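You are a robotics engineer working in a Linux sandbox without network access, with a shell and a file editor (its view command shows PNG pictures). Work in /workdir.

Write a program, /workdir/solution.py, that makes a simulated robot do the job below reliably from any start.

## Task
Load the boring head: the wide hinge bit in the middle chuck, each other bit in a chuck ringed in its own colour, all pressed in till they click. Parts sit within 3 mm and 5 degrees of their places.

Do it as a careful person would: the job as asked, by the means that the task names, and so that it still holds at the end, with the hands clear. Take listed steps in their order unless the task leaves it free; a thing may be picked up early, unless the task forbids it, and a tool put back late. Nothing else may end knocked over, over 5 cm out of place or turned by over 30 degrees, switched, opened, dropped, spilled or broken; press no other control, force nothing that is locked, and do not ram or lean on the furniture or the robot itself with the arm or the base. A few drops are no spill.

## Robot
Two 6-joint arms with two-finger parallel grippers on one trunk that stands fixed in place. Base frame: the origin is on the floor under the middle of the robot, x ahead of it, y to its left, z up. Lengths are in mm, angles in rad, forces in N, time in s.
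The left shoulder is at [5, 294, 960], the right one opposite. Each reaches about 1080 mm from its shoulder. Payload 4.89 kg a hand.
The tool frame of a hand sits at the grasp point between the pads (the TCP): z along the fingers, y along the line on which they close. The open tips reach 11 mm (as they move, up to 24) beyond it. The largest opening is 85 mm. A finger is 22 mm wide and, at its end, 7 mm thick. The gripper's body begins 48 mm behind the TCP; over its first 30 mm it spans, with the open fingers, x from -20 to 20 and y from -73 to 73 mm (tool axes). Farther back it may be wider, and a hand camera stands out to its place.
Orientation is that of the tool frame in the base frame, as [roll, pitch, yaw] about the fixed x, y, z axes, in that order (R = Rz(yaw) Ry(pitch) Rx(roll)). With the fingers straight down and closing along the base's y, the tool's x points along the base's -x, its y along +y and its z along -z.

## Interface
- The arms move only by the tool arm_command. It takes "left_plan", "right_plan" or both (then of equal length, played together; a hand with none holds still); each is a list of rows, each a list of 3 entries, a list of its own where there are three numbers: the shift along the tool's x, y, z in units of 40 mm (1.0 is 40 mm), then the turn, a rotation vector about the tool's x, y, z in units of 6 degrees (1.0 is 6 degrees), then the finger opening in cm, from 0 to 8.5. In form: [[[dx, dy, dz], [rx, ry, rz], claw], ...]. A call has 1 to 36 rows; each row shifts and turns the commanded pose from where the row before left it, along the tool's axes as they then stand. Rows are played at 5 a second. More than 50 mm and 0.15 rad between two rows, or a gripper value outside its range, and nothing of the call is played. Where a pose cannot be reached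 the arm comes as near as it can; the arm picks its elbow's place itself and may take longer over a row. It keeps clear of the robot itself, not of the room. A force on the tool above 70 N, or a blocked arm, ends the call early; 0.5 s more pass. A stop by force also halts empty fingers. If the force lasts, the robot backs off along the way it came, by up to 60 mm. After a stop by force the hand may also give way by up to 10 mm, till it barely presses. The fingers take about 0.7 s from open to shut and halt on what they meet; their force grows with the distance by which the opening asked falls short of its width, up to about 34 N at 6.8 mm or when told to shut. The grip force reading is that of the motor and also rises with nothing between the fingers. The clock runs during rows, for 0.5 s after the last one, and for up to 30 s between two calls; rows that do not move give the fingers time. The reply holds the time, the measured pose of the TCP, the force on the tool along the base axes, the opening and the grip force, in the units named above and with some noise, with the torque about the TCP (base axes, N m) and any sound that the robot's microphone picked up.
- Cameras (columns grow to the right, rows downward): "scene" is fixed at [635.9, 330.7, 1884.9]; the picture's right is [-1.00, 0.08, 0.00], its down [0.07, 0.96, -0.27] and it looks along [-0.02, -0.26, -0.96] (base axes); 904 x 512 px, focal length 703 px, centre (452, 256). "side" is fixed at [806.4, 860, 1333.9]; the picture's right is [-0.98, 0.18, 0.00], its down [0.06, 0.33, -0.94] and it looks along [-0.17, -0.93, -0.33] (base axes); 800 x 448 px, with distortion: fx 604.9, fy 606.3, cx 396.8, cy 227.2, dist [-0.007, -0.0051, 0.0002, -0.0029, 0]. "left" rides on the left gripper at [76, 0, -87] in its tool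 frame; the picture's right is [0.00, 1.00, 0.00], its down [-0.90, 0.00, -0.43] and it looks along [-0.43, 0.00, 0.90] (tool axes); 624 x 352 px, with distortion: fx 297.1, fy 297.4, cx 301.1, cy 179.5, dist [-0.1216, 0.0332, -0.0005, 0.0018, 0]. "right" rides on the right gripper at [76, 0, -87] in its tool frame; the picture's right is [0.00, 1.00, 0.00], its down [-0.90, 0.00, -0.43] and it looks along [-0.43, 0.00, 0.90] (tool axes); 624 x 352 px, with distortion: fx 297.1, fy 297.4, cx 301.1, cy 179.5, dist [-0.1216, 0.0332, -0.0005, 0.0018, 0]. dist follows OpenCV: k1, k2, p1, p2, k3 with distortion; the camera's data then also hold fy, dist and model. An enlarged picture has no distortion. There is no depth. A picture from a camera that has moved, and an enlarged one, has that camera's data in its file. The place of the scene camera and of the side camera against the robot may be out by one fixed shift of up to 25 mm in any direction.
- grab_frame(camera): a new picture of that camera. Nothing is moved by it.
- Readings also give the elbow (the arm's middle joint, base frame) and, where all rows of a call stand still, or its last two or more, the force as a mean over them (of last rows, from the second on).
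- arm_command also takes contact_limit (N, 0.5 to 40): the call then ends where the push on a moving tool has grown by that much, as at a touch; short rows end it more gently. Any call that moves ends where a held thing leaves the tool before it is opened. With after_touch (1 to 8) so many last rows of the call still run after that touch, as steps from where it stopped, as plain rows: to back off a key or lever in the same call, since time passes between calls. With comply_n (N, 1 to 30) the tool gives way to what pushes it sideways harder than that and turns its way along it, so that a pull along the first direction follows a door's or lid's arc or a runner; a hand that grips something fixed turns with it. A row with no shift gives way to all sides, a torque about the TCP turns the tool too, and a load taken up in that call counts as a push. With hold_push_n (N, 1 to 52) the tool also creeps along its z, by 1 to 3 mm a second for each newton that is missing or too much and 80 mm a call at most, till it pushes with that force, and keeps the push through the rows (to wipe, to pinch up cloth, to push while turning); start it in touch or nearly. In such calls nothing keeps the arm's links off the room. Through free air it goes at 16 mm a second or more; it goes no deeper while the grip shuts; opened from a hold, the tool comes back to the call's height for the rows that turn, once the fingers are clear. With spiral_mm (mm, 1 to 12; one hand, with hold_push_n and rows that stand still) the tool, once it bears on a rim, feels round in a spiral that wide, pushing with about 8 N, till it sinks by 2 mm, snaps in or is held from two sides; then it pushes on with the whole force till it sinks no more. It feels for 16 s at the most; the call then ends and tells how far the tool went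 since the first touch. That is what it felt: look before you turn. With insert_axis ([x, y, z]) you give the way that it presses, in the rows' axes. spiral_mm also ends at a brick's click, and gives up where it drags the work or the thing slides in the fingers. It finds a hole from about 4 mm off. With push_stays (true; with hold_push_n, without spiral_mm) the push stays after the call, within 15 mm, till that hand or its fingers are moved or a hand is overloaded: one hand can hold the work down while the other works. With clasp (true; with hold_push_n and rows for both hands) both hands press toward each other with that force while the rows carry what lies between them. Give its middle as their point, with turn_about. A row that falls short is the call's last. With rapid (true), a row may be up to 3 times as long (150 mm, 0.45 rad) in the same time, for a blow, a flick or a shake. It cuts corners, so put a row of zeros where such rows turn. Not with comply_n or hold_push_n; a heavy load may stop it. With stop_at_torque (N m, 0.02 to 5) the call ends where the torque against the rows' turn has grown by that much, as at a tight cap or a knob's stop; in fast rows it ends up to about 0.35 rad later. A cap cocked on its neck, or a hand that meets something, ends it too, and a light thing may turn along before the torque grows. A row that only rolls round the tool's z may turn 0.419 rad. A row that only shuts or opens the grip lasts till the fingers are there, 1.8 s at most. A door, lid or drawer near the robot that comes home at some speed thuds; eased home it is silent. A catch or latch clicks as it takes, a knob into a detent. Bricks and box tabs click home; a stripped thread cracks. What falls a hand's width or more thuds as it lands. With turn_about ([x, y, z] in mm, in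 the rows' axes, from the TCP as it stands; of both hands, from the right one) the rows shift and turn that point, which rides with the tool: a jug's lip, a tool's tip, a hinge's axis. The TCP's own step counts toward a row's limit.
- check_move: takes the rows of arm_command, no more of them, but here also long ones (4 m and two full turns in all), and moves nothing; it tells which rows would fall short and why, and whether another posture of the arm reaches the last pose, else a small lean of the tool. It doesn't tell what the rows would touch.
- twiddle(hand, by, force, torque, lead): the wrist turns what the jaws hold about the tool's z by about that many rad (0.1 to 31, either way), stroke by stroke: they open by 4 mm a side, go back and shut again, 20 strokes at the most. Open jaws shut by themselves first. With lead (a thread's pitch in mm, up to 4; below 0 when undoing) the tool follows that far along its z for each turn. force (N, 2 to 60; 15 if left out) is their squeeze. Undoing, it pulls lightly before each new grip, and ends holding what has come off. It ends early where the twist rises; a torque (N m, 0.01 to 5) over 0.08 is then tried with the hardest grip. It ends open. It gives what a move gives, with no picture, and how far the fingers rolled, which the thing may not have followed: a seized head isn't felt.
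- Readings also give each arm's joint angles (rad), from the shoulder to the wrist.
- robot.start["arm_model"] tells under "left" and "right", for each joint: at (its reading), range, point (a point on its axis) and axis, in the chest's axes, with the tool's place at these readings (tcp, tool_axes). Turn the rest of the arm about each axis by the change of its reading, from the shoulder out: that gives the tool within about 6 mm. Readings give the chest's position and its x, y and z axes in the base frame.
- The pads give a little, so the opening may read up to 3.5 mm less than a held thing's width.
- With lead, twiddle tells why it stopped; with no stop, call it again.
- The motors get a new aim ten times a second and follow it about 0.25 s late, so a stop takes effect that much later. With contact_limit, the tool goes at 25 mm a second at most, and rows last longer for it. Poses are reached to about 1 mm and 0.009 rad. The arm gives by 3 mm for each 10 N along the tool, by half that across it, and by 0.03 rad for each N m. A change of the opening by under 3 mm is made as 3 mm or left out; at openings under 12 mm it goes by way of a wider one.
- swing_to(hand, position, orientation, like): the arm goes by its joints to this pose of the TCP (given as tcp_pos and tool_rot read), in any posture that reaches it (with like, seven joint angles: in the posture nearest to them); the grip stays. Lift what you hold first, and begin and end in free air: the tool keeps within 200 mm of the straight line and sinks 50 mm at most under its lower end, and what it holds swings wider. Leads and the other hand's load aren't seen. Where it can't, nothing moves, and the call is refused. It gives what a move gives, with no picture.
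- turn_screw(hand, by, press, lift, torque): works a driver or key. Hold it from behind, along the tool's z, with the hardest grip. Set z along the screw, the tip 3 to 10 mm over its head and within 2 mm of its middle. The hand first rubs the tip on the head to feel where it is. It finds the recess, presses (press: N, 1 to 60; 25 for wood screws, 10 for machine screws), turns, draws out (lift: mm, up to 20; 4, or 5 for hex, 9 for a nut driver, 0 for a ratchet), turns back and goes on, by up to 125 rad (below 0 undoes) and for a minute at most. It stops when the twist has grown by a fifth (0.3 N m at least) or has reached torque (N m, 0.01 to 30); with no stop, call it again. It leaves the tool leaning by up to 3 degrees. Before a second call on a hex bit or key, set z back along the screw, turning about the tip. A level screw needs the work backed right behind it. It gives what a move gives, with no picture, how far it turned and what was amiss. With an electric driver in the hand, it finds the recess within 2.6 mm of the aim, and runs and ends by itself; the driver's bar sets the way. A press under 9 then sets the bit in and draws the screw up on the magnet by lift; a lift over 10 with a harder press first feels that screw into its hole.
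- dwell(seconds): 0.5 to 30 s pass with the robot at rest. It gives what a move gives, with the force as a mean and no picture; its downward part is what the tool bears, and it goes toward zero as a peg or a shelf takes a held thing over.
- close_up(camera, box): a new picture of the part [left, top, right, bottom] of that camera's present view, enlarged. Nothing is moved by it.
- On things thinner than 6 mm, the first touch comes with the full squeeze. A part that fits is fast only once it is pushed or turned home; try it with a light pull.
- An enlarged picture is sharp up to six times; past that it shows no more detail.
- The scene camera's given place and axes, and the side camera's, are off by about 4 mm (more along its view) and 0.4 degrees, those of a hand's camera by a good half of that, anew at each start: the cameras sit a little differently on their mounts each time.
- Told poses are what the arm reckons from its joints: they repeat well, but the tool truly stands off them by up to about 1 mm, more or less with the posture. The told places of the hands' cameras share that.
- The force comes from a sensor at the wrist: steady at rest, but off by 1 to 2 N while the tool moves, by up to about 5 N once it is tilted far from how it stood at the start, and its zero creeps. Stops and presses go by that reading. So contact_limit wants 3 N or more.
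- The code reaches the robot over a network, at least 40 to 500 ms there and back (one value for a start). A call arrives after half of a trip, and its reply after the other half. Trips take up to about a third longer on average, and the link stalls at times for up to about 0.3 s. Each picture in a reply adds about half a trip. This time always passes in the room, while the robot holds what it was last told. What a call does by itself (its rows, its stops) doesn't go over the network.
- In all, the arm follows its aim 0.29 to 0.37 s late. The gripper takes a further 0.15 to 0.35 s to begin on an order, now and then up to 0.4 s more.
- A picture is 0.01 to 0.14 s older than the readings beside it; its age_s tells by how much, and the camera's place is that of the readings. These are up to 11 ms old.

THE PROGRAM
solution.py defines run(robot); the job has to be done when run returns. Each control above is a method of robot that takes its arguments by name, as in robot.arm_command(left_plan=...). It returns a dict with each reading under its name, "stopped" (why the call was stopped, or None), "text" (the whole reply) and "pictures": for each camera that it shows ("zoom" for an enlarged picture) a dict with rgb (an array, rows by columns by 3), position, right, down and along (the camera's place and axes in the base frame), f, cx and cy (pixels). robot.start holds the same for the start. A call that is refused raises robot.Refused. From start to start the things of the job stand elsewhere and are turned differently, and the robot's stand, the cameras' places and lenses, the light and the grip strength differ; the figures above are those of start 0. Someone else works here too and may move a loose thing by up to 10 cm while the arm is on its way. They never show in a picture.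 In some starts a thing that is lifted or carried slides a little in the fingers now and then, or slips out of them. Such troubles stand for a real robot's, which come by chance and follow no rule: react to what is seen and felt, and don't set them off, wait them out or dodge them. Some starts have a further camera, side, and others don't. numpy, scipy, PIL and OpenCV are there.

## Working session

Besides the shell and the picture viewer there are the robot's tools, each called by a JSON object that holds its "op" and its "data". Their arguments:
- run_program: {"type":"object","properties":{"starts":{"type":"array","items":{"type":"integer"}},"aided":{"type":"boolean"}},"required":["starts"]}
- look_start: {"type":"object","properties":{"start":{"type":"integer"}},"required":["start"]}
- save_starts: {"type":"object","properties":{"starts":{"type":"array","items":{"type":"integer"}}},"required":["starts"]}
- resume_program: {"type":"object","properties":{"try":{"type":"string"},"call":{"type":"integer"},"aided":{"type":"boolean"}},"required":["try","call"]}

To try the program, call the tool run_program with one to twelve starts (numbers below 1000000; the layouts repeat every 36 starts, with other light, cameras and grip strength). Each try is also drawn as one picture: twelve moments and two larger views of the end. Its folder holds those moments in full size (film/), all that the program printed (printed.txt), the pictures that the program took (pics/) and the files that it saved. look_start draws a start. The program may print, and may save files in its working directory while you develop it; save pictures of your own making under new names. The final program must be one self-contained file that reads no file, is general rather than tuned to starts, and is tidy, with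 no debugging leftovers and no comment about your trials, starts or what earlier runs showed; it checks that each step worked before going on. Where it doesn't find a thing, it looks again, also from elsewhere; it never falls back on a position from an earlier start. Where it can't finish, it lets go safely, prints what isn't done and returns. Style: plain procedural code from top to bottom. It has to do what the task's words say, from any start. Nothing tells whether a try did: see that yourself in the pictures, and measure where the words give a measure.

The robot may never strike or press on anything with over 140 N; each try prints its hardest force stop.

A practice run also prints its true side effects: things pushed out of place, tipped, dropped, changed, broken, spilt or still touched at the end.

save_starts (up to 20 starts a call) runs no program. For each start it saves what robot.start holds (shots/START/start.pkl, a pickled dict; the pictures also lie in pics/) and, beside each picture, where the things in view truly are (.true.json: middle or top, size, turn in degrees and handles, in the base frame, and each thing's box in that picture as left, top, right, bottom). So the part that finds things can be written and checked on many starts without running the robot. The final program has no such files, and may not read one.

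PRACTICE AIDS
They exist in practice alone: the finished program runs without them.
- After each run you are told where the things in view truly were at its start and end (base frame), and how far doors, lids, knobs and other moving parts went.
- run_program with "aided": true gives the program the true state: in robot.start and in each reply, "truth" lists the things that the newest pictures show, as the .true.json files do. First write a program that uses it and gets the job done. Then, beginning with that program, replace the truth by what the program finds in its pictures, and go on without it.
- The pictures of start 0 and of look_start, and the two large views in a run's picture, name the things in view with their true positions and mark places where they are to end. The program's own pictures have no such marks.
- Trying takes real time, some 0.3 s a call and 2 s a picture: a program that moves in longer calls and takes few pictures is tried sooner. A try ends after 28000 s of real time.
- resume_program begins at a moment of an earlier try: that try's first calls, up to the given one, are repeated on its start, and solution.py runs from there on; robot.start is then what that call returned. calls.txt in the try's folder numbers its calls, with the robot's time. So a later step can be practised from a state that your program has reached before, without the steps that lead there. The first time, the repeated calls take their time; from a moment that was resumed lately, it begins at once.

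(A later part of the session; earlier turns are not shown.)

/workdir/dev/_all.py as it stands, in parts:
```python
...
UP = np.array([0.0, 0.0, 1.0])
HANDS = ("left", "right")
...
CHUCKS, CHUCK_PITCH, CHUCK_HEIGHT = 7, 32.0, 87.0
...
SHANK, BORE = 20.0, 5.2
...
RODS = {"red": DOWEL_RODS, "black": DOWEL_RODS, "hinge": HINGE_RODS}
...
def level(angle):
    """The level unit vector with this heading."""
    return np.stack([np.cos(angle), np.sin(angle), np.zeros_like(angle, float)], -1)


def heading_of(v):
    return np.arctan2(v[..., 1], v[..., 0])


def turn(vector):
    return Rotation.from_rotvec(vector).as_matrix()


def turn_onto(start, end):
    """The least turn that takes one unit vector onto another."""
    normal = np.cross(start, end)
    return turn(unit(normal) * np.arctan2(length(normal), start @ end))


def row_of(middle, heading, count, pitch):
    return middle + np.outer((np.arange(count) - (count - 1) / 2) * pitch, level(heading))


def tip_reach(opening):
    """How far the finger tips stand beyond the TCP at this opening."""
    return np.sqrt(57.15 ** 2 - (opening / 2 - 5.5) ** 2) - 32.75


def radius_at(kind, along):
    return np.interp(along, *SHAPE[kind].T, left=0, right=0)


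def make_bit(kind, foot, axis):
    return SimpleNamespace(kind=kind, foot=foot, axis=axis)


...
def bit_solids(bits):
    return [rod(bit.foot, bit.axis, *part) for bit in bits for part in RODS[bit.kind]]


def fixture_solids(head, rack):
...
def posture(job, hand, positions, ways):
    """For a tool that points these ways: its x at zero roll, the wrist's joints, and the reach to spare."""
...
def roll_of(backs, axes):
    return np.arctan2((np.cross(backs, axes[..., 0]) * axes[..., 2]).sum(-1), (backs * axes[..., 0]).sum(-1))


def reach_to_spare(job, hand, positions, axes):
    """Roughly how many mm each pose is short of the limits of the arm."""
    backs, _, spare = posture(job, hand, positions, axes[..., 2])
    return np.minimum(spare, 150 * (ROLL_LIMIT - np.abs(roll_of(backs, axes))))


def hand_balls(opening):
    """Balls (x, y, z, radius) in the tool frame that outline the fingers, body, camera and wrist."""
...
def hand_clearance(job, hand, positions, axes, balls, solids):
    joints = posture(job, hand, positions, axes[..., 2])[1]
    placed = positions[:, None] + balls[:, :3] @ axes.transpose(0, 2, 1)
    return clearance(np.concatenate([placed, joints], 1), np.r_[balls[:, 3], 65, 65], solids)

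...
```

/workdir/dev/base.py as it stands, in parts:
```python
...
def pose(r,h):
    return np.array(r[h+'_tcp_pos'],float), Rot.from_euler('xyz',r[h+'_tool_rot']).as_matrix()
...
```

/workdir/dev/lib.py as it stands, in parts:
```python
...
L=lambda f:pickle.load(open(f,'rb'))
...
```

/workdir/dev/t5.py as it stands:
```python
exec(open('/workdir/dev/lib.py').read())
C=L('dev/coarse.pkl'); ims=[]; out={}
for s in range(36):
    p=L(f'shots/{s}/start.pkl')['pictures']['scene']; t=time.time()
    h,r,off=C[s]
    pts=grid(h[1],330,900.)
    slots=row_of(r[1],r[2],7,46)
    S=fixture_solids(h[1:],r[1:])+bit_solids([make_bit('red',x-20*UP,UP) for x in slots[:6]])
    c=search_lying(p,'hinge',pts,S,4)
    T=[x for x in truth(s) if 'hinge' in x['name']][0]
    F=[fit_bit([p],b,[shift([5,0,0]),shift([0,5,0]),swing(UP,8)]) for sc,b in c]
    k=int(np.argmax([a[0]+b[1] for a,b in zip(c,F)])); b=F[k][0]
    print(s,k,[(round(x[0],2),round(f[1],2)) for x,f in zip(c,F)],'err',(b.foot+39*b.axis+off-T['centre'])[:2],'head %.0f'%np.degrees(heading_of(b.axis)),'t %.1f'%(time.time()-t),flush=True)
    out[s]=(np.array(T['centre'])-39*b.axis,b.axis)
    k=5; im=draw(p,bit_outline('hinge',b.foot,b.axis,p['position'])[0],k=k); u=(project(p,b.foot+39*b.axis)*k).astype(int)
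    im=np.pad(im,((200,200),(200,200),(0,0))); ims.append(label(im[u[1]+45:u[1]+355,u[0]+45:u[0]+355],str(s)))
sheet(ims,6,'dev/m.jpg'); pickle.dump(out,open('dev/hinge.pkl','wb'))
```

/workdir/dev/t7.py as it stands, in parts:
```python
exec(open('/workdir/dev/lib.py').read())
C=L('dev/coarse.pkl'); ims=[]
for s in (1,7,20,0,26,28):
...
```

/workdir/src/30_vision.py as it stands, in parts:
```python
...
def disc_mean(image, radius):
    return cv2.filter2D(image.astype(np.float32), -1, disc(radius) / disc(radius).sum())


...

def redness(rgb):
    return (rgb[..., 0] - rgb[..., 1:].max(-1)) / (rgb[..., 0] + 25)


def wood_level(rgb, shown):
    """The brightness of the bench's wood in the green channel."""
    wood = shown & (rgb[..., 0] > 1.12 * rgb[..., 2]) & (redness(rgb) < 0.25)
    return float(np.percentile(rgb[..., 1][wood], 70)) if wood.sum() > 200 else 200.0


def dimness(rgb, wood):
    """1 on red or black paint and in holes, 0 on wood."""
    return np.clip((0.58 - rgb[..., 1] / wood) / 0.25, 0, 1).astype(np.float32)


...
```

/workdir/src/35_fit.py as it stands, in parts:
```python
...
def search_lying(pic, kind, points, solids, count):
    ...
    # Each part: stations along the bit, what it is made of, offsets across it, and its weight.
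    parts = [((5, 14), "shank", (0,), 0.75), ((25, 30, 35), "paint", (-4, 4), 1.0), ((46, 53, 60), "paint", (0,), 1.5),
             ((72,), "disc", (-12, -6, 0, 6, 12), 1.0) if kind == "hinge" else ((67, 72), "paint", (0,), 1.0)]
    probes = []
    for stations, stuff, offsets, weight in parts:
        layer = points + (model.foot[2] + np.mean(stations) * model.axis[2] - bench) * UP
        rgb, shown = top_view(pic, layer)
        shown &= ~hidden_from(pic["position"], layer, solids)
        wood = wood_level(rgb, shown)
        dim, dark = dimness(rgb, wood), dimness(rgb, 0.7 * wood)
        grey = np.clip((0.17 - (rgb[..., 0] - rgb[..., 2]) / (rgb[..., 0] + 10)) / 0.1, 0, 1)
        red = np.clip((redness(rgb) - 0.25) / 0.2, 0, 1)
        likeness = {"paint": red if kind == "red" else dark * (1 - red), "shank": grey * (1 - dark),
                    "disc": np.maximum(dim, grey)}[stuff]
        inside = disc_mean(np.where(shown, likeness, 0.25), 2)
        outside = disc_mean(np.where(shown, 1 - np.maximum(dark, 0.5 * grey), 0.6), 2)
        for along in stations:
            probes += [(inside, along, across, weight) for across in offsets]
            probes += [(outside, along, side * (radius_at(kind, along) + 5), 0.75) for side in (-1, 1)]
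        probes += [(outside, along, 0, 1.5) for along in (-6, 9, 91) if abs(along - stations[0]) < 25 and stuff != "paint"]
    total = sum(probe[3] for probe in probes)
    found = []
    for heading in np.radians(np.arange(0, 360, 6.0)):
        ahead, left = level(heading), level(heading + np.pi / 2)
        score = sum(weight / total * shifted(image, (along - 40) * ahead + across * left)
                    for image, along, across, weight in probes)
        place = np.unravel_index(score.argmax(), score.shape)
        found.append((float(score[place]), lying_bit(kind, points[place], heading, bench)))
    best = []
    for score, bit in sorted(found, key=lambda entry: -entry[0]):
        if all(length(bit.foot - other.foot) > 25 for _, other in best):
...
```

View /workdir/dev/m.jpg

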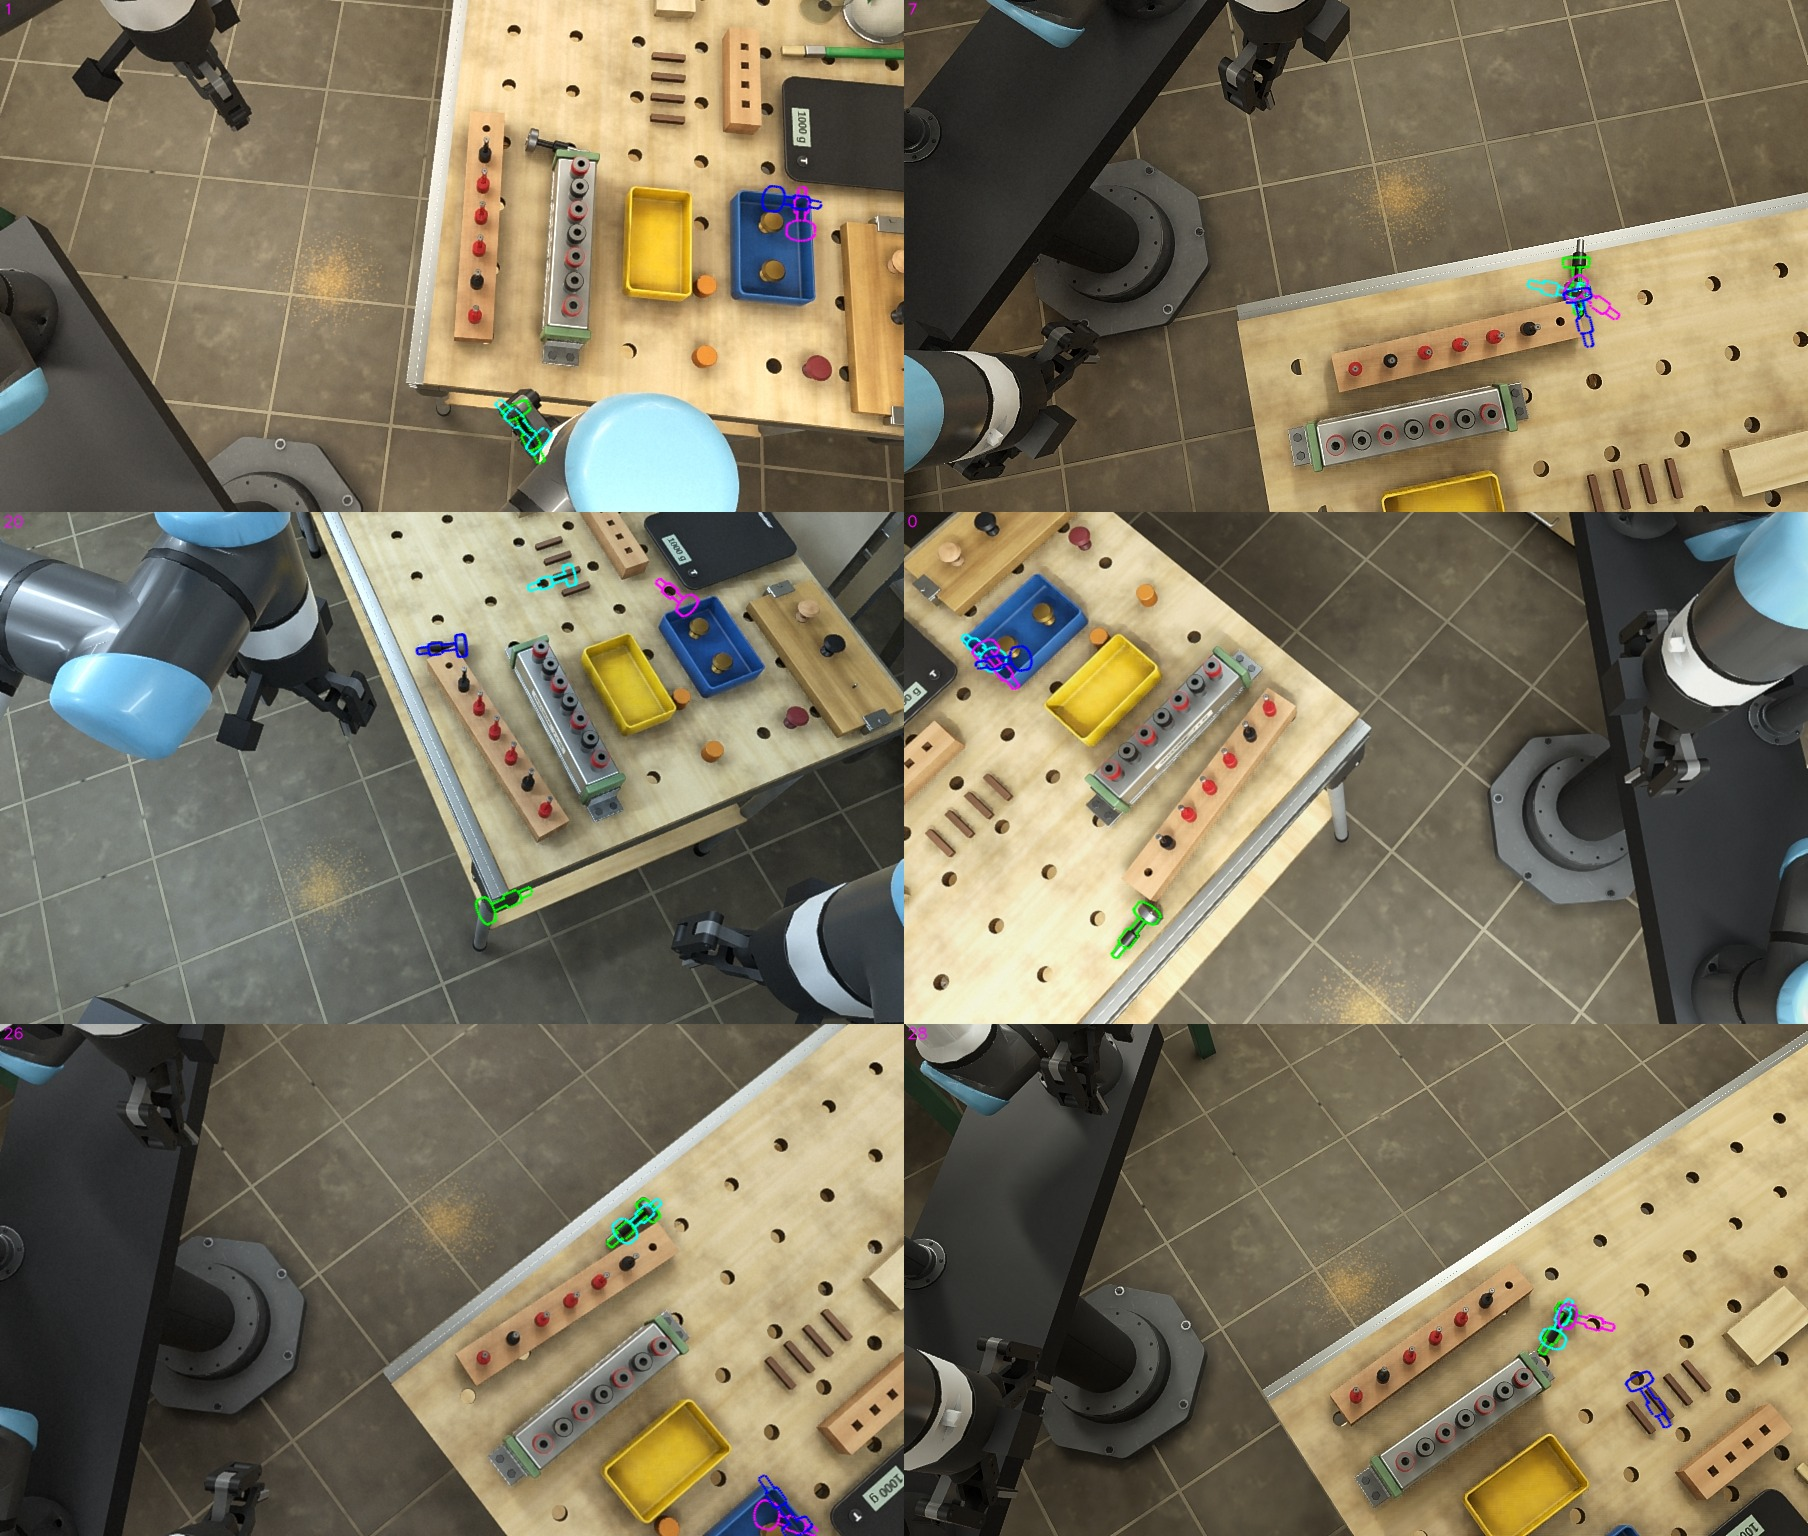

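```bash
cd /workdir; python3 - <<'E'
s=open('/workdir/src/35_fit.py').read()
a=s.index('        wood = wood_level(rgb, shown)\n        dim, dark'); b=s.index('    total = sum(probe[3]')
s=s[:a]+'''        wood = wood_level(rgb, shown)
        dim, dark = dimness(rgb, wood), dimness(rgb, 0.7 * wood)
        warmth = (rgb[..., 0] - rgb[..., 2]) / (rgb.max(-1) + 25)
        plain, grey = ramp(warmth, -0.35, -0.2), ramp(warmth, 0.22, 0.1)
        red = ramp(redness(rgb), 0.25, 0.45)
        likeness = {"paint": red if kind == "red" else dark * (1 - red), "shank": grey * (1 - dark),
                    "disc": np.maximum(dim, grey)}[stuff]
        inside = disc_mean(np.where(shown, likeness * plain, 0.5), 2)
        outside = disc_mean(np.where(shown, plain * (1 - np.maximum(dark, grey * (0.3 + 0.7 * dim))), 0.7), 2)
        for along in stations:
            probes += [(inside, along, across, weight) for across in offsets]
            probes += [(outside, along, side * (radius_at(kind, along) + 5), 0.75) for side in (-1, 1)]
        if stuff != "paint":
            probes.append((outside, -6 if stuff == "shank" else 91, 0, 1.0))
'''+s[b:]
open('/workdir/src/35_fit.py','w').write(s)
s=open('/workdir/src/30_vision.py').read()
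s=s.replace('''def redness(rgb):''','''def ramp(values, zero, one):
    return np.clip((values - zero) / (one - zero), 0, 1)


def redness(rgb):''').replace('np.clip((0.58 - rgb[..., 1] / wood) / 0.25, 0, 1).astype(np.float32)','ramp(rgb[..., 1] / wood, 0.58, 0.33).astype(np.float32)')
open('/workdir/src/30_vision.py','w').write(s)
E
python3 dev/t5.py
```

```text
0 0 [(0.81, 0.36), (0.73, 0.21), (0.72, 0.09), (0.72, 0.19)] err [1.67 4.34] head -135 t 1.8
1 0 [(0.83, 0.32), (0.76, 0.2), (0.76, 0.18), (0.76, 0.19)] err [2.1  1.37] head 131 t 1.7
2 0 [(0.9, 0.46), (0.75, 0.24), (0.73, 0.19), (0.73, 0.21)] err [4.85 2.12] head 156 t 1.8
3 0 [(0.89, 0.49), (0.78, 0.12), (0.76, 0.2), (0.75, 0.08)] err [1.84 3.29] head -57 t 1.8
4 0 [(0.85, 0.38), (0.76, 0.12), (0.75, 0.1), (0.73, 0.18)] err [ 1.2 -3.1] head 22 t 1.8
5 0 [(0.85, 0.42), (0.73, 0.34), (0.73, 0.22), (0.73, 0.35)] err [0.4  3.94] head 5 t 1.7
6 0 [(0.84, 0.52), (0.82, 0.2), (0.78, 0.24), (0.78, 0.16)] err [0.56 3.8 ] head 49 t 1.8
7 1 [(0.73, 0.22), (0.73, 0.47), (0.73, 0.22), (0.73, 0.25)] err [1.38 7.38] head -66 t 1.6
8 0 [(0.88, 0.45), (0.77, 0.19), (0.74, 0.2), (0.74, 0.23)] err [3.31 3.59] head 0 t 1.7
9 0 [(0.91, 0.45), (0.75, 0.16), (0.75, 0.13), (0.74, 0.13)] err [5.5  2.69] head -64 t 1.7
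10 0 [(0.91, 0.39), (0.77, 0.27), (0.73, 0.23), (0.73, 0.18)] err [2. 6.] head 54 t 1.7
11 1 [(0.86, 0.25), (0.85, 0.51), (0.74, 0.14), (0.74, 0.25)] err [ 3.49 -0.28] head -15 t 1.7
12 0 [(0.9, 0.55), (0.81, 0.19), (0.78, 0.16), (0.75, 0.23)] err [0.68 2.49] head -149 t 1.6
13 0 [(0.95, 0.38), (0.75, 0.27), (0.73, 0.23), (0.73, 0.2)] err [ 3.12 -2.24] head 57 t 1.6
14 0 [(0.86, 0.49), (0.74, 0.26), (0.73, 0.23), (0.73, 0.26)] err [3.89 3.59] head 170 t 1.7
15 0 [(0.89, 0.49), (0.78, 0.15), (0.78, 0.17), (0.77, 0.13)] err [4.48 5.21] head 121 t 1.7
16 0 [(0.85, 0.38), (0.75, 0.31), (0.73, 0.18), (0.73, 0.18)] err [0.37 0.43] head -143 t 1.7
17 0 [(0.78, 0.43), (0.74, 0.23), (0.73, 0.21), (0.73, 0.21)] err [1.89 3.52] head -92 t 1.7
18 0 [(0.91, 0.52), (0.75, 0.15), (0.74, 0.17), (0.73, 0.21)] err [0.52 4.19] head -174 t 1.9
19 0 [(0.9, 0.54), (0.73, 0.21), (0.72, 0.19), (0.72, 0.23)] err [ 2.87 -1.61] head -146 t 1.7
20 1 [(0.85, 0.25), (0.78, 0.47), (0.78, 0.12), (0.77, 0.19)] err [0.46 0.22] head -73 t 1.7
21 0 [(0.87, 0.58), (0.73, 0.11), (0.72, 0.21), (0.72, 0.12)] err [3.28 3.23] head 179 t 1.6
22 0 [(0.82, 0.51), (0.73, 0.2), (0.7, 0.07), (0.7, 0.22)] err [3.2  1.33] head 34 t 1.6
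23 0 [(0.88, 0.4), (0.8, 0.2), (0.72, 0.19), (0.72, 0.19)] err [2.8  2.21] head 43 t 1.6
24 0 [(0.84, 0.51), (0.76, 0.24), (0.75, 0.19), (0.73, 0.21)] err [ 2.9  -0.31] head -166 t 1.6
25 0 [(0.89, 0.47), (0.72, 0.14), (0.72, 0.23), (0.71, 0.28)] err [-0.38 -1.11] head -136 t 1.7
26 0 [(0.88, 0.4), (0.85, 0.18), (0.74, 0.2), (0.73, 0.19)] err [1.77 2.96] head 48 t 1.7
27 0 [(0.9, 0.62), (0.74, 0.2), (0.72, 0.22), (0.72, 0.16)] err [ 0.7  -1.47] head -145 t 1.7
28 0 [(0.89, 0.46), (0.83, 0.22), (0.73, 0.21), (0.72, 0.2)] err [0.29 0.96] head 65 t 1.7
29 0 [(0.87, 0.41), (0.77, 0.14), (0.77, 0.21), (0.76, 0.19)] err [1.34 0.37] head -167 t 1.8
30 0 [(0.84, 0.37), (0.77, 0.3), (0.74, 0.19), (0.73, 0.19)] err [1.86 2.8 ] head -48 t 1.7
31 0 [(0.85, 0.47), (0.79, 0.39), (0.78, 0.24), (0.77, 0.37)] err [-0.94 -0.68] head 36 t 1.6
32 0 [(0.87, 0.53), (0.75, 0.27), (0.73, 0.25), (0.73, 0.2)] err [-1.1   5.98] head 18 t 1.5
33 0 [(0.91, 0.49), (0.78, 0.21), (0.74, 0.13), (0.73, 0.19)] err [0.44 1.01] head 1 t 1.6
34 0 [(0.89, 0.43), (0.81, 0.23), (0.73, 0.2), (0.73, 0.2)] err [0.21 1.21] head 126 t 1.7
35 0 [(0.87, 0.48), (0.74, 0.21), (0.73, 0.2), (0.72, 0.21)] err [-1.41  1.41] head -132 t 1.4
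```

```bash
cd /workdir; cat > src/20_plan.py <<'E'


# ---------------------------------------------------------------- planning

def make_grip(kind, station, slant, depth, flipped=False):
    """The bit in the tool frame, with the point at this station that deep between the pads.

    The slant is the angle between the fingers and the way to the foot. Unless the grip is flipped,
    the hand's camera is on the side of the foot.
    """
    width = 2 * next(radius for _, end, radius in RODS[kind] if station < end)
    axis = np.array([np.sin(np.radians(slant)) * (1 if flipped else -1), 0, -np.cos(np.radians(slant))])
    held = make_bit(kind, (tip_reach(width) - depth) * UP - station * axis, axis)
    return SimpleNamespace(held=held, width=width, slant=slant)


def loading_grips(bit):
    """Grips to load a bit by: the hinge bit's disc, or a flute with the pads just over the collar."""
    if bit.kind == "hinge":
        return [make_grip("hinge", 72, slant, 10) for slant in range(20, 80, 10)]
    depth, slants = (10, range(20, 70, 10)) if bit.axis[2] > 0.7 else (5, (55, 65, 75))
    return [make_grip(bit.kind, 42 + (depth, 10) @ level(np.radians(slant))[:2], slant, depth) for slant in slants]


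def shifting_grips(bit):
    """Grips to move a lying bit by."""
    stations = ((72, 10), (37, 6), (28, 5)) if bit.kind == "hinge" else ((30, 5),)
    return [make_grip(bit.kind, station, slant, depth, flipped) for station, depth in stations
            for slant in range(50, 130, 15) for flipped in (False, True)]


def poses_holding(held, bit):
    """The poses of the tool, all round the bit's axis, in which the held bit is at this bit's place."""
    axes = turn(np.radians(np.arange(0, 360, 5.0))[:, None] * bit.axis) @ turn_onto(held.axis, bit.axis)
    return bit.foot - axes @ held.foot, axes


def merit(job, hand, positions, axes, opening, solids, rise):
    """How good each pose is to open the fingers in, and to rise from; -inf where it is out of the question."""
    spare = np.minimum(reach_to_spare(job, hand, positions, axes), reach_to_spare(job, hand, positions + rise * UP, axes))
    fit = np.flatnonzero((spare > 0) & (axes[:, 2, 2] < -0.2))
    merits = np.full(len(positions), -np.inf)
    if len(fit):
        gaps = np.min([hand_clearance(job, hand, positions[fit] - back * axes[fit, :, 2], axes[fit], hand_balls(opening),
                                      solids) + back / 10 for back in (0, 12, 30)], 0)
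        merits[fit] = np.where(gaps > 2, -12 / (gaps + 0.1) - 30 / (spare[fit] + 8) - 2 * np.abs(axes[fit, 2, 1]), -np.inf)
    return merits


def best_hold(job, hand, grip, bit, solids, rise):
    """The best way to have the fingers in this grip round a bit at this place."""
    positions, axes = poses_holding(grip.held, bit)
    options = []
    for play in (14, 8):
        merits = merit(job, hand, positions, axes, grip.width + play, solids, rise)
        merits = merits - 0.3 * np.abs(roll_of(posture(job, hand, positions, axes[..., 2])[0], axes))
        best = merits.argmax()
        options.append(SimpleNamespace(merit=merits[best], pose=(positions[best], axes[best]), opening=grip.width + play))
    return max(options, key=lambda option: option.merit)


def solids_without(job, bit):
    return fixture_solids(job.head, job.rack) + bit_solids(other for other in job.bits if other is not bit)


def seat_of(job, kind, chuck):
    return make_bit(kind, row_of(*job.head, CHUCKS, CHUCK_PITCH)[chuck] - SHANK * UP, UP)


def loading_options(job, bit, chuck):
    """The hands and grips that can seat this bit, each with its merit."""
    seat = seat_of(job, bit.kind, chuck)
    solids = solids_without(job, bit) + bit_solids([seat])
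    options = [(hand, grip, best_hold(job, hand, grip, seat, solids, 45).merit - abs(grip.slant - 35) / 25
                - 0.7 * (hand != job.hand)) for hand in HANDS for grip in loading_grips(bit)]
    return [option for option in options if option[2] > -np.inf]


def plan_loading(job, bit, options, solids):
    """The best of these hands and grips to take the bit with, or None."""
    plans = []
    for hand, grip, seating in options:
        pick = best_hold(job, hand, grip, bit, solids + bit_solids([bit]), 35)
        plans.append(SimpleNamespace(merit=pick.merit + seating, hand=hand, grip=grip, pick=pick))
    return max((plan for plan in plans if plan.merit > -np.inf), key=lambda plan: plan.merit, default=None)
E
cat > dev/t8.py <<'E'
exec(open('/workdir/dev/lib.py').read())
C=L('dev/coarse.pkl'); Hn=L('dev/hinge.pkl')
def world(s):
    h,r,off=C[s]; off=np.r_[off[:2],0]
    def far(a): return a if np.cos(a-np.pi/4)>0 else a+np.pi
    job=SimpleNamespace(bases={'left':np.array([60,420,960.]),'right':np.array([60,-420,960.])},head=(h[1]+off,far(h[2])),rack=(r[1]+off,far(r[2])),hand='right')
    job.bits=[make_bit(k,x-20*UP,UP) for k,x in zip('red black red red red black'.split(),row_of(*job.rack,7,46))]
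    job.bits.append(make_bit('hinge',*Hn[s])); return job
def desc(R): return '%.0f/%.0f'%(np.degrees(heading_of(R[:,2])),np.degrees(np.arccos(-R[2,2])))
if __name__=='__main__':
  for s in range(36):
    job=world(s); t=time.time(); out=[]
    for b,c in zip(job.bits,[6,5,4,2,0,1,3]):
        pass
    for i,c in [(0,6),(1,5),(2,4),(3,2),(5,1),(4,0),(6,3)]:
        b=job.bits[i]; O=loading_options(job,b,c); p=plan_loading(job,b,O,solids_without(job,b))
        if p: out.append('%s%d %s %.1f'%(p.hand[0],p.grip.slant,desc(p.pick.pose[1]),p.merit)); job.hand=p.hand
        else: out.append('NONE')
        if c==3: out.append('h %.0f '%np.degrees(heading_of(b.axis))+str([(o[0][0],o[1].slant) for o in O]).replace("'","").replace(', ','').replace('(','').replace(')',' '))
        st=seat_of(job,b.kind,c); b.foot,b.axis=st.foot,st.axis
    print(s,' | '.join(out),'t %.1f'%(time.time()-t),flush=True)
E
python3 dev/t8.py
```

```text
0 r50 20/50 -7.0 | r50 25/50 -6.9 | r50 25/50 -6.9 | r50 25/50 -6.8 | r50 45/50 -7.0 | r50 25/50 -6.9 | NONE | h -135 [l20 l30 l40 l50 l60 r20 r30 r40 r50 r60 ] t 2.6
1 r40 25/40 -6.8 | r40 25/40 -6.7 | r40 25/40 -6.7 | r40 30/40 -6.7 | r40 40/40 -6.8 | r40 30/40 -6.7 | l40 -54/39 -6.1 | h 131 [l20 l30 l40 l50 l60 r20 r30 r40 r50 r60 ] t 3.1
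2 r40 25/40 -6.8 | r40 25/40 -6.7 | r40 25/40 -6.7 | r40 25/40 -6.7 | r30 30/30 -6.8 | r40 30/40 -6.7 | l50 -29/29 -7.9 | h 156 [l20 l30 l40 l50 l60 r20 r30 r40 r50 r60 ] t 2.9
3 r40 25/40 -6.7 | r40 25/40 -6.7 | r40 30/40 -6.7 | r40 30/40 -6.7 | r40 40/40 -6.8 | r40 30/40 -6.7 | NONE | h -57 [l20 l30 l40 l50 l60 r20 r30 r40 r50 r60 ] t 3.4
4 r50 35/50 -6.9 | r50 35/50 -6.8 | r50 35/50 -6.8 | r40 35/40 -6.8 | r50 45/50 -6.9 | r50 35/50 -6.8 | l60 -155/19 -8.1 | h 22 [l20 l30 l40 l50 l60 r20 r30 r40 r50 r60 ] t 2.7
5 r50 25/50 -6.9 | r50 25/50 -6.9 | r50 30/50 -6.8 | r40 30/40 -6.8 | r50 40/50 -6.9 | r40 30/40 -6.8 | NONE | h 5 [l20 l30 l40 l50 l60 r20 r30 r40 r50 r60 ] t 2.2
6 r50 25/50 -6.8 | r50 25/50 -6.8 | r40 25/40 -6.8 | r40 30/40 -6.8 | r50 30/50 -6.8 | r40 30/40 -6.8 | l60 -124/19 -7.9 | h 49 [l20 l30 l40 l50 l60 r20 r30 r40 r50 r60 ] t 2.8
7 r50 30/50 -6.9 | r50 30/50 -6.9 | r50 30/50 -6.9 | r50 30/50 -6.9 | r50 45/50 -7.3 | r50 35/50 -7.0 | l60 125/20 -11.3 | h -66 [l20 l30 l40 l50 l60 r20 r30 r40 r50 r60 ] t 2.7
8 r40 30/40 -6.7 | r40 30/40 -6.7 | r40 30/40 -6.7 | r40 30/40 -6.7 | r40 35/40 -6.7 | r40 30/40 -6.7 | NONE | h 0 [l20 l30 l40 l50 l60 r20 r30 r40 r50 r60 ] t 3.3
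9 r40 25/40 -6.8 | r40 25/40 -6.7 | r40 25/40 -6.7 | r40 25/40 -6.7 | r40 40/40 -6.9 | r40 30/40 -6.7 | NONE | h -64 [l20 l30 l40 l50 l60 r20 r30 r40 r50 r60 ] t 3.0
10 r40 25/40 -6.7 | r40 30/40 -6.7 | r40 30/40 -6.7 | r40 30/40 -6.7 | r40 40/40 -6.7 | r40 30/40 -6.7 | l40 -126/39 -5.8 | h 54 [l20 l30 l40 l50 l60 r20 r30 r40 r50 r60 ] t 2.9
11 r40 30/40 -6.7 | r40 30/40 -6.7 | r40 30/40 -6.7 | r40 30/40 -6.7 | r40 35/40 -6.7 | r40 30/40 -6.7 | NONE | h -15 [l20 l30 l40 l50 l60 r20 r30 r40 r50 r60 ] t 3.1
12 r40 30/40 -6.7 | r40 30/40 -6.7 | r40 30/40 -6.7 | r40 35/40 -6.7 | r50 40/50 -6.8 | r40 35/40 -6.7 | NONE | h -149 [l20 l30 l40 l50 l60 r20 r30 r40 r50 r60 ] t 3.5
13 r50 15/50 -6.8 | r40 20/40 -6.8 | r40 20/40 -6.7 | r40 20/40 -6.7 | r50 35/50 -6.8 | r40 20/40 -6.7 | NONE | h 57 [l30 l40 l50 l60 r20 r30 r40 r50 r60 ] t 2.6
14 r40 25/40 -6.7 | r40 25/40 -6.7 | r40 25/40 -6.7 | r40 25/40 -6.7 | r40 40/40 -6.8 | r40 30/40 -6.7 | r30 -10/49 -5.5 | h 170 [l20 l30 l40 l50 l60 r20 r30 r40 r50 r60 ] t 3.7
15 r50 30/50 -6.9 | r50 30/50 -6.9 | r50 30/50 -6.8 | r40 30/40 -6.8 | r50 40/50 -6.9 | r50 30/50 -6.8 | l40 -59/39 -5.6 | h 121 [l20 l30 l40 l50 l60 r20 r30 r40 r50 r60 ] t 2.8
16 r50 25/50 -6.8 | r50 25/50 -6.8 | r40 30/40 -6.8 | r40 30/40 -6.7 | r40 35/40 -6.8 | r40 30/40 -6.7 | NONE | h -143 [l20 l30 l40 l50 l60 r20 r30 r40 r50 r60 ] t 2.9
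17 r40 20/40 -6.8 | r40 20/40 -6.7 | r40 20/40 -6.7 | r40 20/40 -6.7 | r40 35/40 -6.8 | r40 25/40 -6.7 | NONE | h -92 [l20 l30 l40 l50 l60 r20 r30 r40 r50 r60 ] t 2.7
18 r50 25/50 -6.9 | r50 30/50 -6.9 | r50 30/50 -6.8 | r50 30/50 -6.8 | r50 30/50 -6.9 | r50 30/50 -6.8 | l50 4/29 -8.4 | h -174 [l20 l30 l40 l50 l60 r20 r30 r40 r50 r60 ] t 2.6
19 r50 30/50 -6.9 | r50 30/50 -6.9 | r50 35/50 -6.8 | r50 35/50 -6.8 | r50 40/50 -6.9 | r50 35/50 -6.8 | NONE | h -146 [l20 l30 l40 l50 l60 r20 r30 r40 r50 r60 ] t 2.9
20 r50 30/50 -6.9 | r50 30/50 -6.8 | r50 30/50 -6.8 | r40 30/40 -6.8 | r50 45/50 -6.9 | r50 35/50 -6.8 | NONE | h -73 [l20 l30 l40 l50 l60 r20 r30 r40 r50 r60 ] t 2.8
21 r50 30/50 -6.9 | r50 30/50 -6.8 | r50 30/50 -6.8 | r40 30/40 -6.8 | r50 45/50 -6.9 | r40 35/40 -6.8 | NONE | h 179 [l20 l30 l40 l50 l60 r20 r30 r40 r50 r60 ] t 2.8
22 r50 25/50 -6.8 | r50 30/50 -6.8 | r40 30/40 -6.8 | r40 30/40 -6.8 | r50 35/50 -6.9 | r50 30/50 -6.8 | l60 -133/20 -9.5 | h 34 [l20 l30 l40 l50 l60 r20 r30 r40 r50 r60 ] t 2.6
23 r50 25/50 -6.8 | r50 25/50 -6.8 | r40 25/40 -6.8 | r40 25/40 -6.8 | r50 35/50 -6.9 | r50 30/50 -6.8 | NONE | h 43 [l20 l30 l40 l50 l60 r20 r30 r40 r50 r60 ] t 2.6
24 r50 25/50 -6.9 | r50 25/50 -6.9 | r50 30/50 -6.8 | r40 30/40 -6.8 | r50 35/50 -6.9 | r50 30/50 -6.8 | l30 10/50 -9.9 | h -166 [l20 l30 l40 l50 l60 r20 r30 r40 r50 r60 ] t 2.6
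25 r40 20/40 -6.8 | r40 20/40 -6.7 | r40 25/40 -6.7 | r40 25/40 -6.7 | r40 40/40 -6.8 | r40 25/40 -6.7 | NONE | h -136 [l20 l30 l40 l50 l60 r20 r30 r40 r50 r60 ] t 3.0
26 r50 20/50 -6.8 | r40 20/40 -6.8 | r40 20/40 -6.8 | r40 20/40 -6.7 | r50 35/50 -6.9 | r40 25/40 -6.8 | NONE | h 48 [l30 l40 l50 l60 r20 r30 r40 r50 r60 ] t 2.4
27 r50 30/50 -6.9 | r50 35/50 -6.9 | r50 35/50 -6.9 | r50 35/50 -6.9 | r50 40/50 -7.3 | r50 35/50 -6.9 | NONE | h -145 [l20 l30 l40 l50 l60 r20 r30 r40 r50 r60 ] t 2.9
28 r50 15/50 -6.8 | r40 20/40 -6.8 | r40 20/40 -6.7 | r40 20/40 -6.7 | r50 40/50 -6.9 | r40 25/40 -6.7 | NONE | h 65 [l30 l40 l50 l60 r20 r30 r40 r50 r60 ] t 2.4
29 r50 25/50 -6.8 | r40 25/40 -6.8 | r40 25/40 -6.8 | r40 25/40 -6.7 | r50 25/50 -6.8 | r40 25/40 -6.8 | l30 9/50 -9.3 | h -167 [l20 l30 l40 l50 l60 r20 r30 r40 r50 r60 ] t 3.0
30 r50 25/50 -7.0 | r50 30/50 -6.9 | r50 30/50 -6.9 | r50 30/50 -6.9 | r50 35/50 -7.2 | r50 30/50 -6.9 | NONE | h -48 [l20 l30 l40 l50 l60 r20 r30 r40 r50 r60 ] t 2.3
31 r50 30/50 -6.9 | r50 30/50 -6.8 | r50 30/50 -6.8 | r40 35/40 -6.8 | r50 35/50 -6.8 | r40 35/40 -6.8 | NONE | h 36 [l20 l30 l40 l50 l60 r20 r30 r40 r50 r60 ] t 2.5
32 r50 30/50 -6.9 | r50 30/50 -6.8 | r50 30/50 -6.8 | r40 30/40 -6.8 | r50 45/50 -6.9 | r40 35/40 -6.8 | l60 -148/20 -8.8 | h 18 [l20 l30 l40 l50 l60 r20 r30 r40 r50 r60 ] t 2.5
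33 r40 20/40 -6.7 | r40 20/40 -6.7 | r40 20/40 -6.7 | r40 20/40 -6.7 | r50 35/50 -6.8 | r40 25/40 -6.7 | NONE | h 1 [l20 l30 l40 l50 l60 r20 r30 r40 r50 r60 ] t 3.0
34 r50 30/50 -6.9 | r50 30/50 -6.9 | r50 35/50 -6.9 | r50 35/50 -6.8 | r50 40/50 -7.1 | r50 35/50 -6.9 | l50 -52/29 -6.0 | h 126 [l20 l30 l40 l50 l60 r20 r30 r40 r50 r60 ] t 2.9
35 r40 30/40 -6.7 | r40 30/40 -6.7 | r40 30/40 -6.7 | r40 30/40 -6.7 | r40 40/40 -6.7 | r40 35/40 -6.7 | NONE | h -132 [l20 l30 l40 l50 l60 r20 r30 r40 r50 r60 ] t 3.7
```

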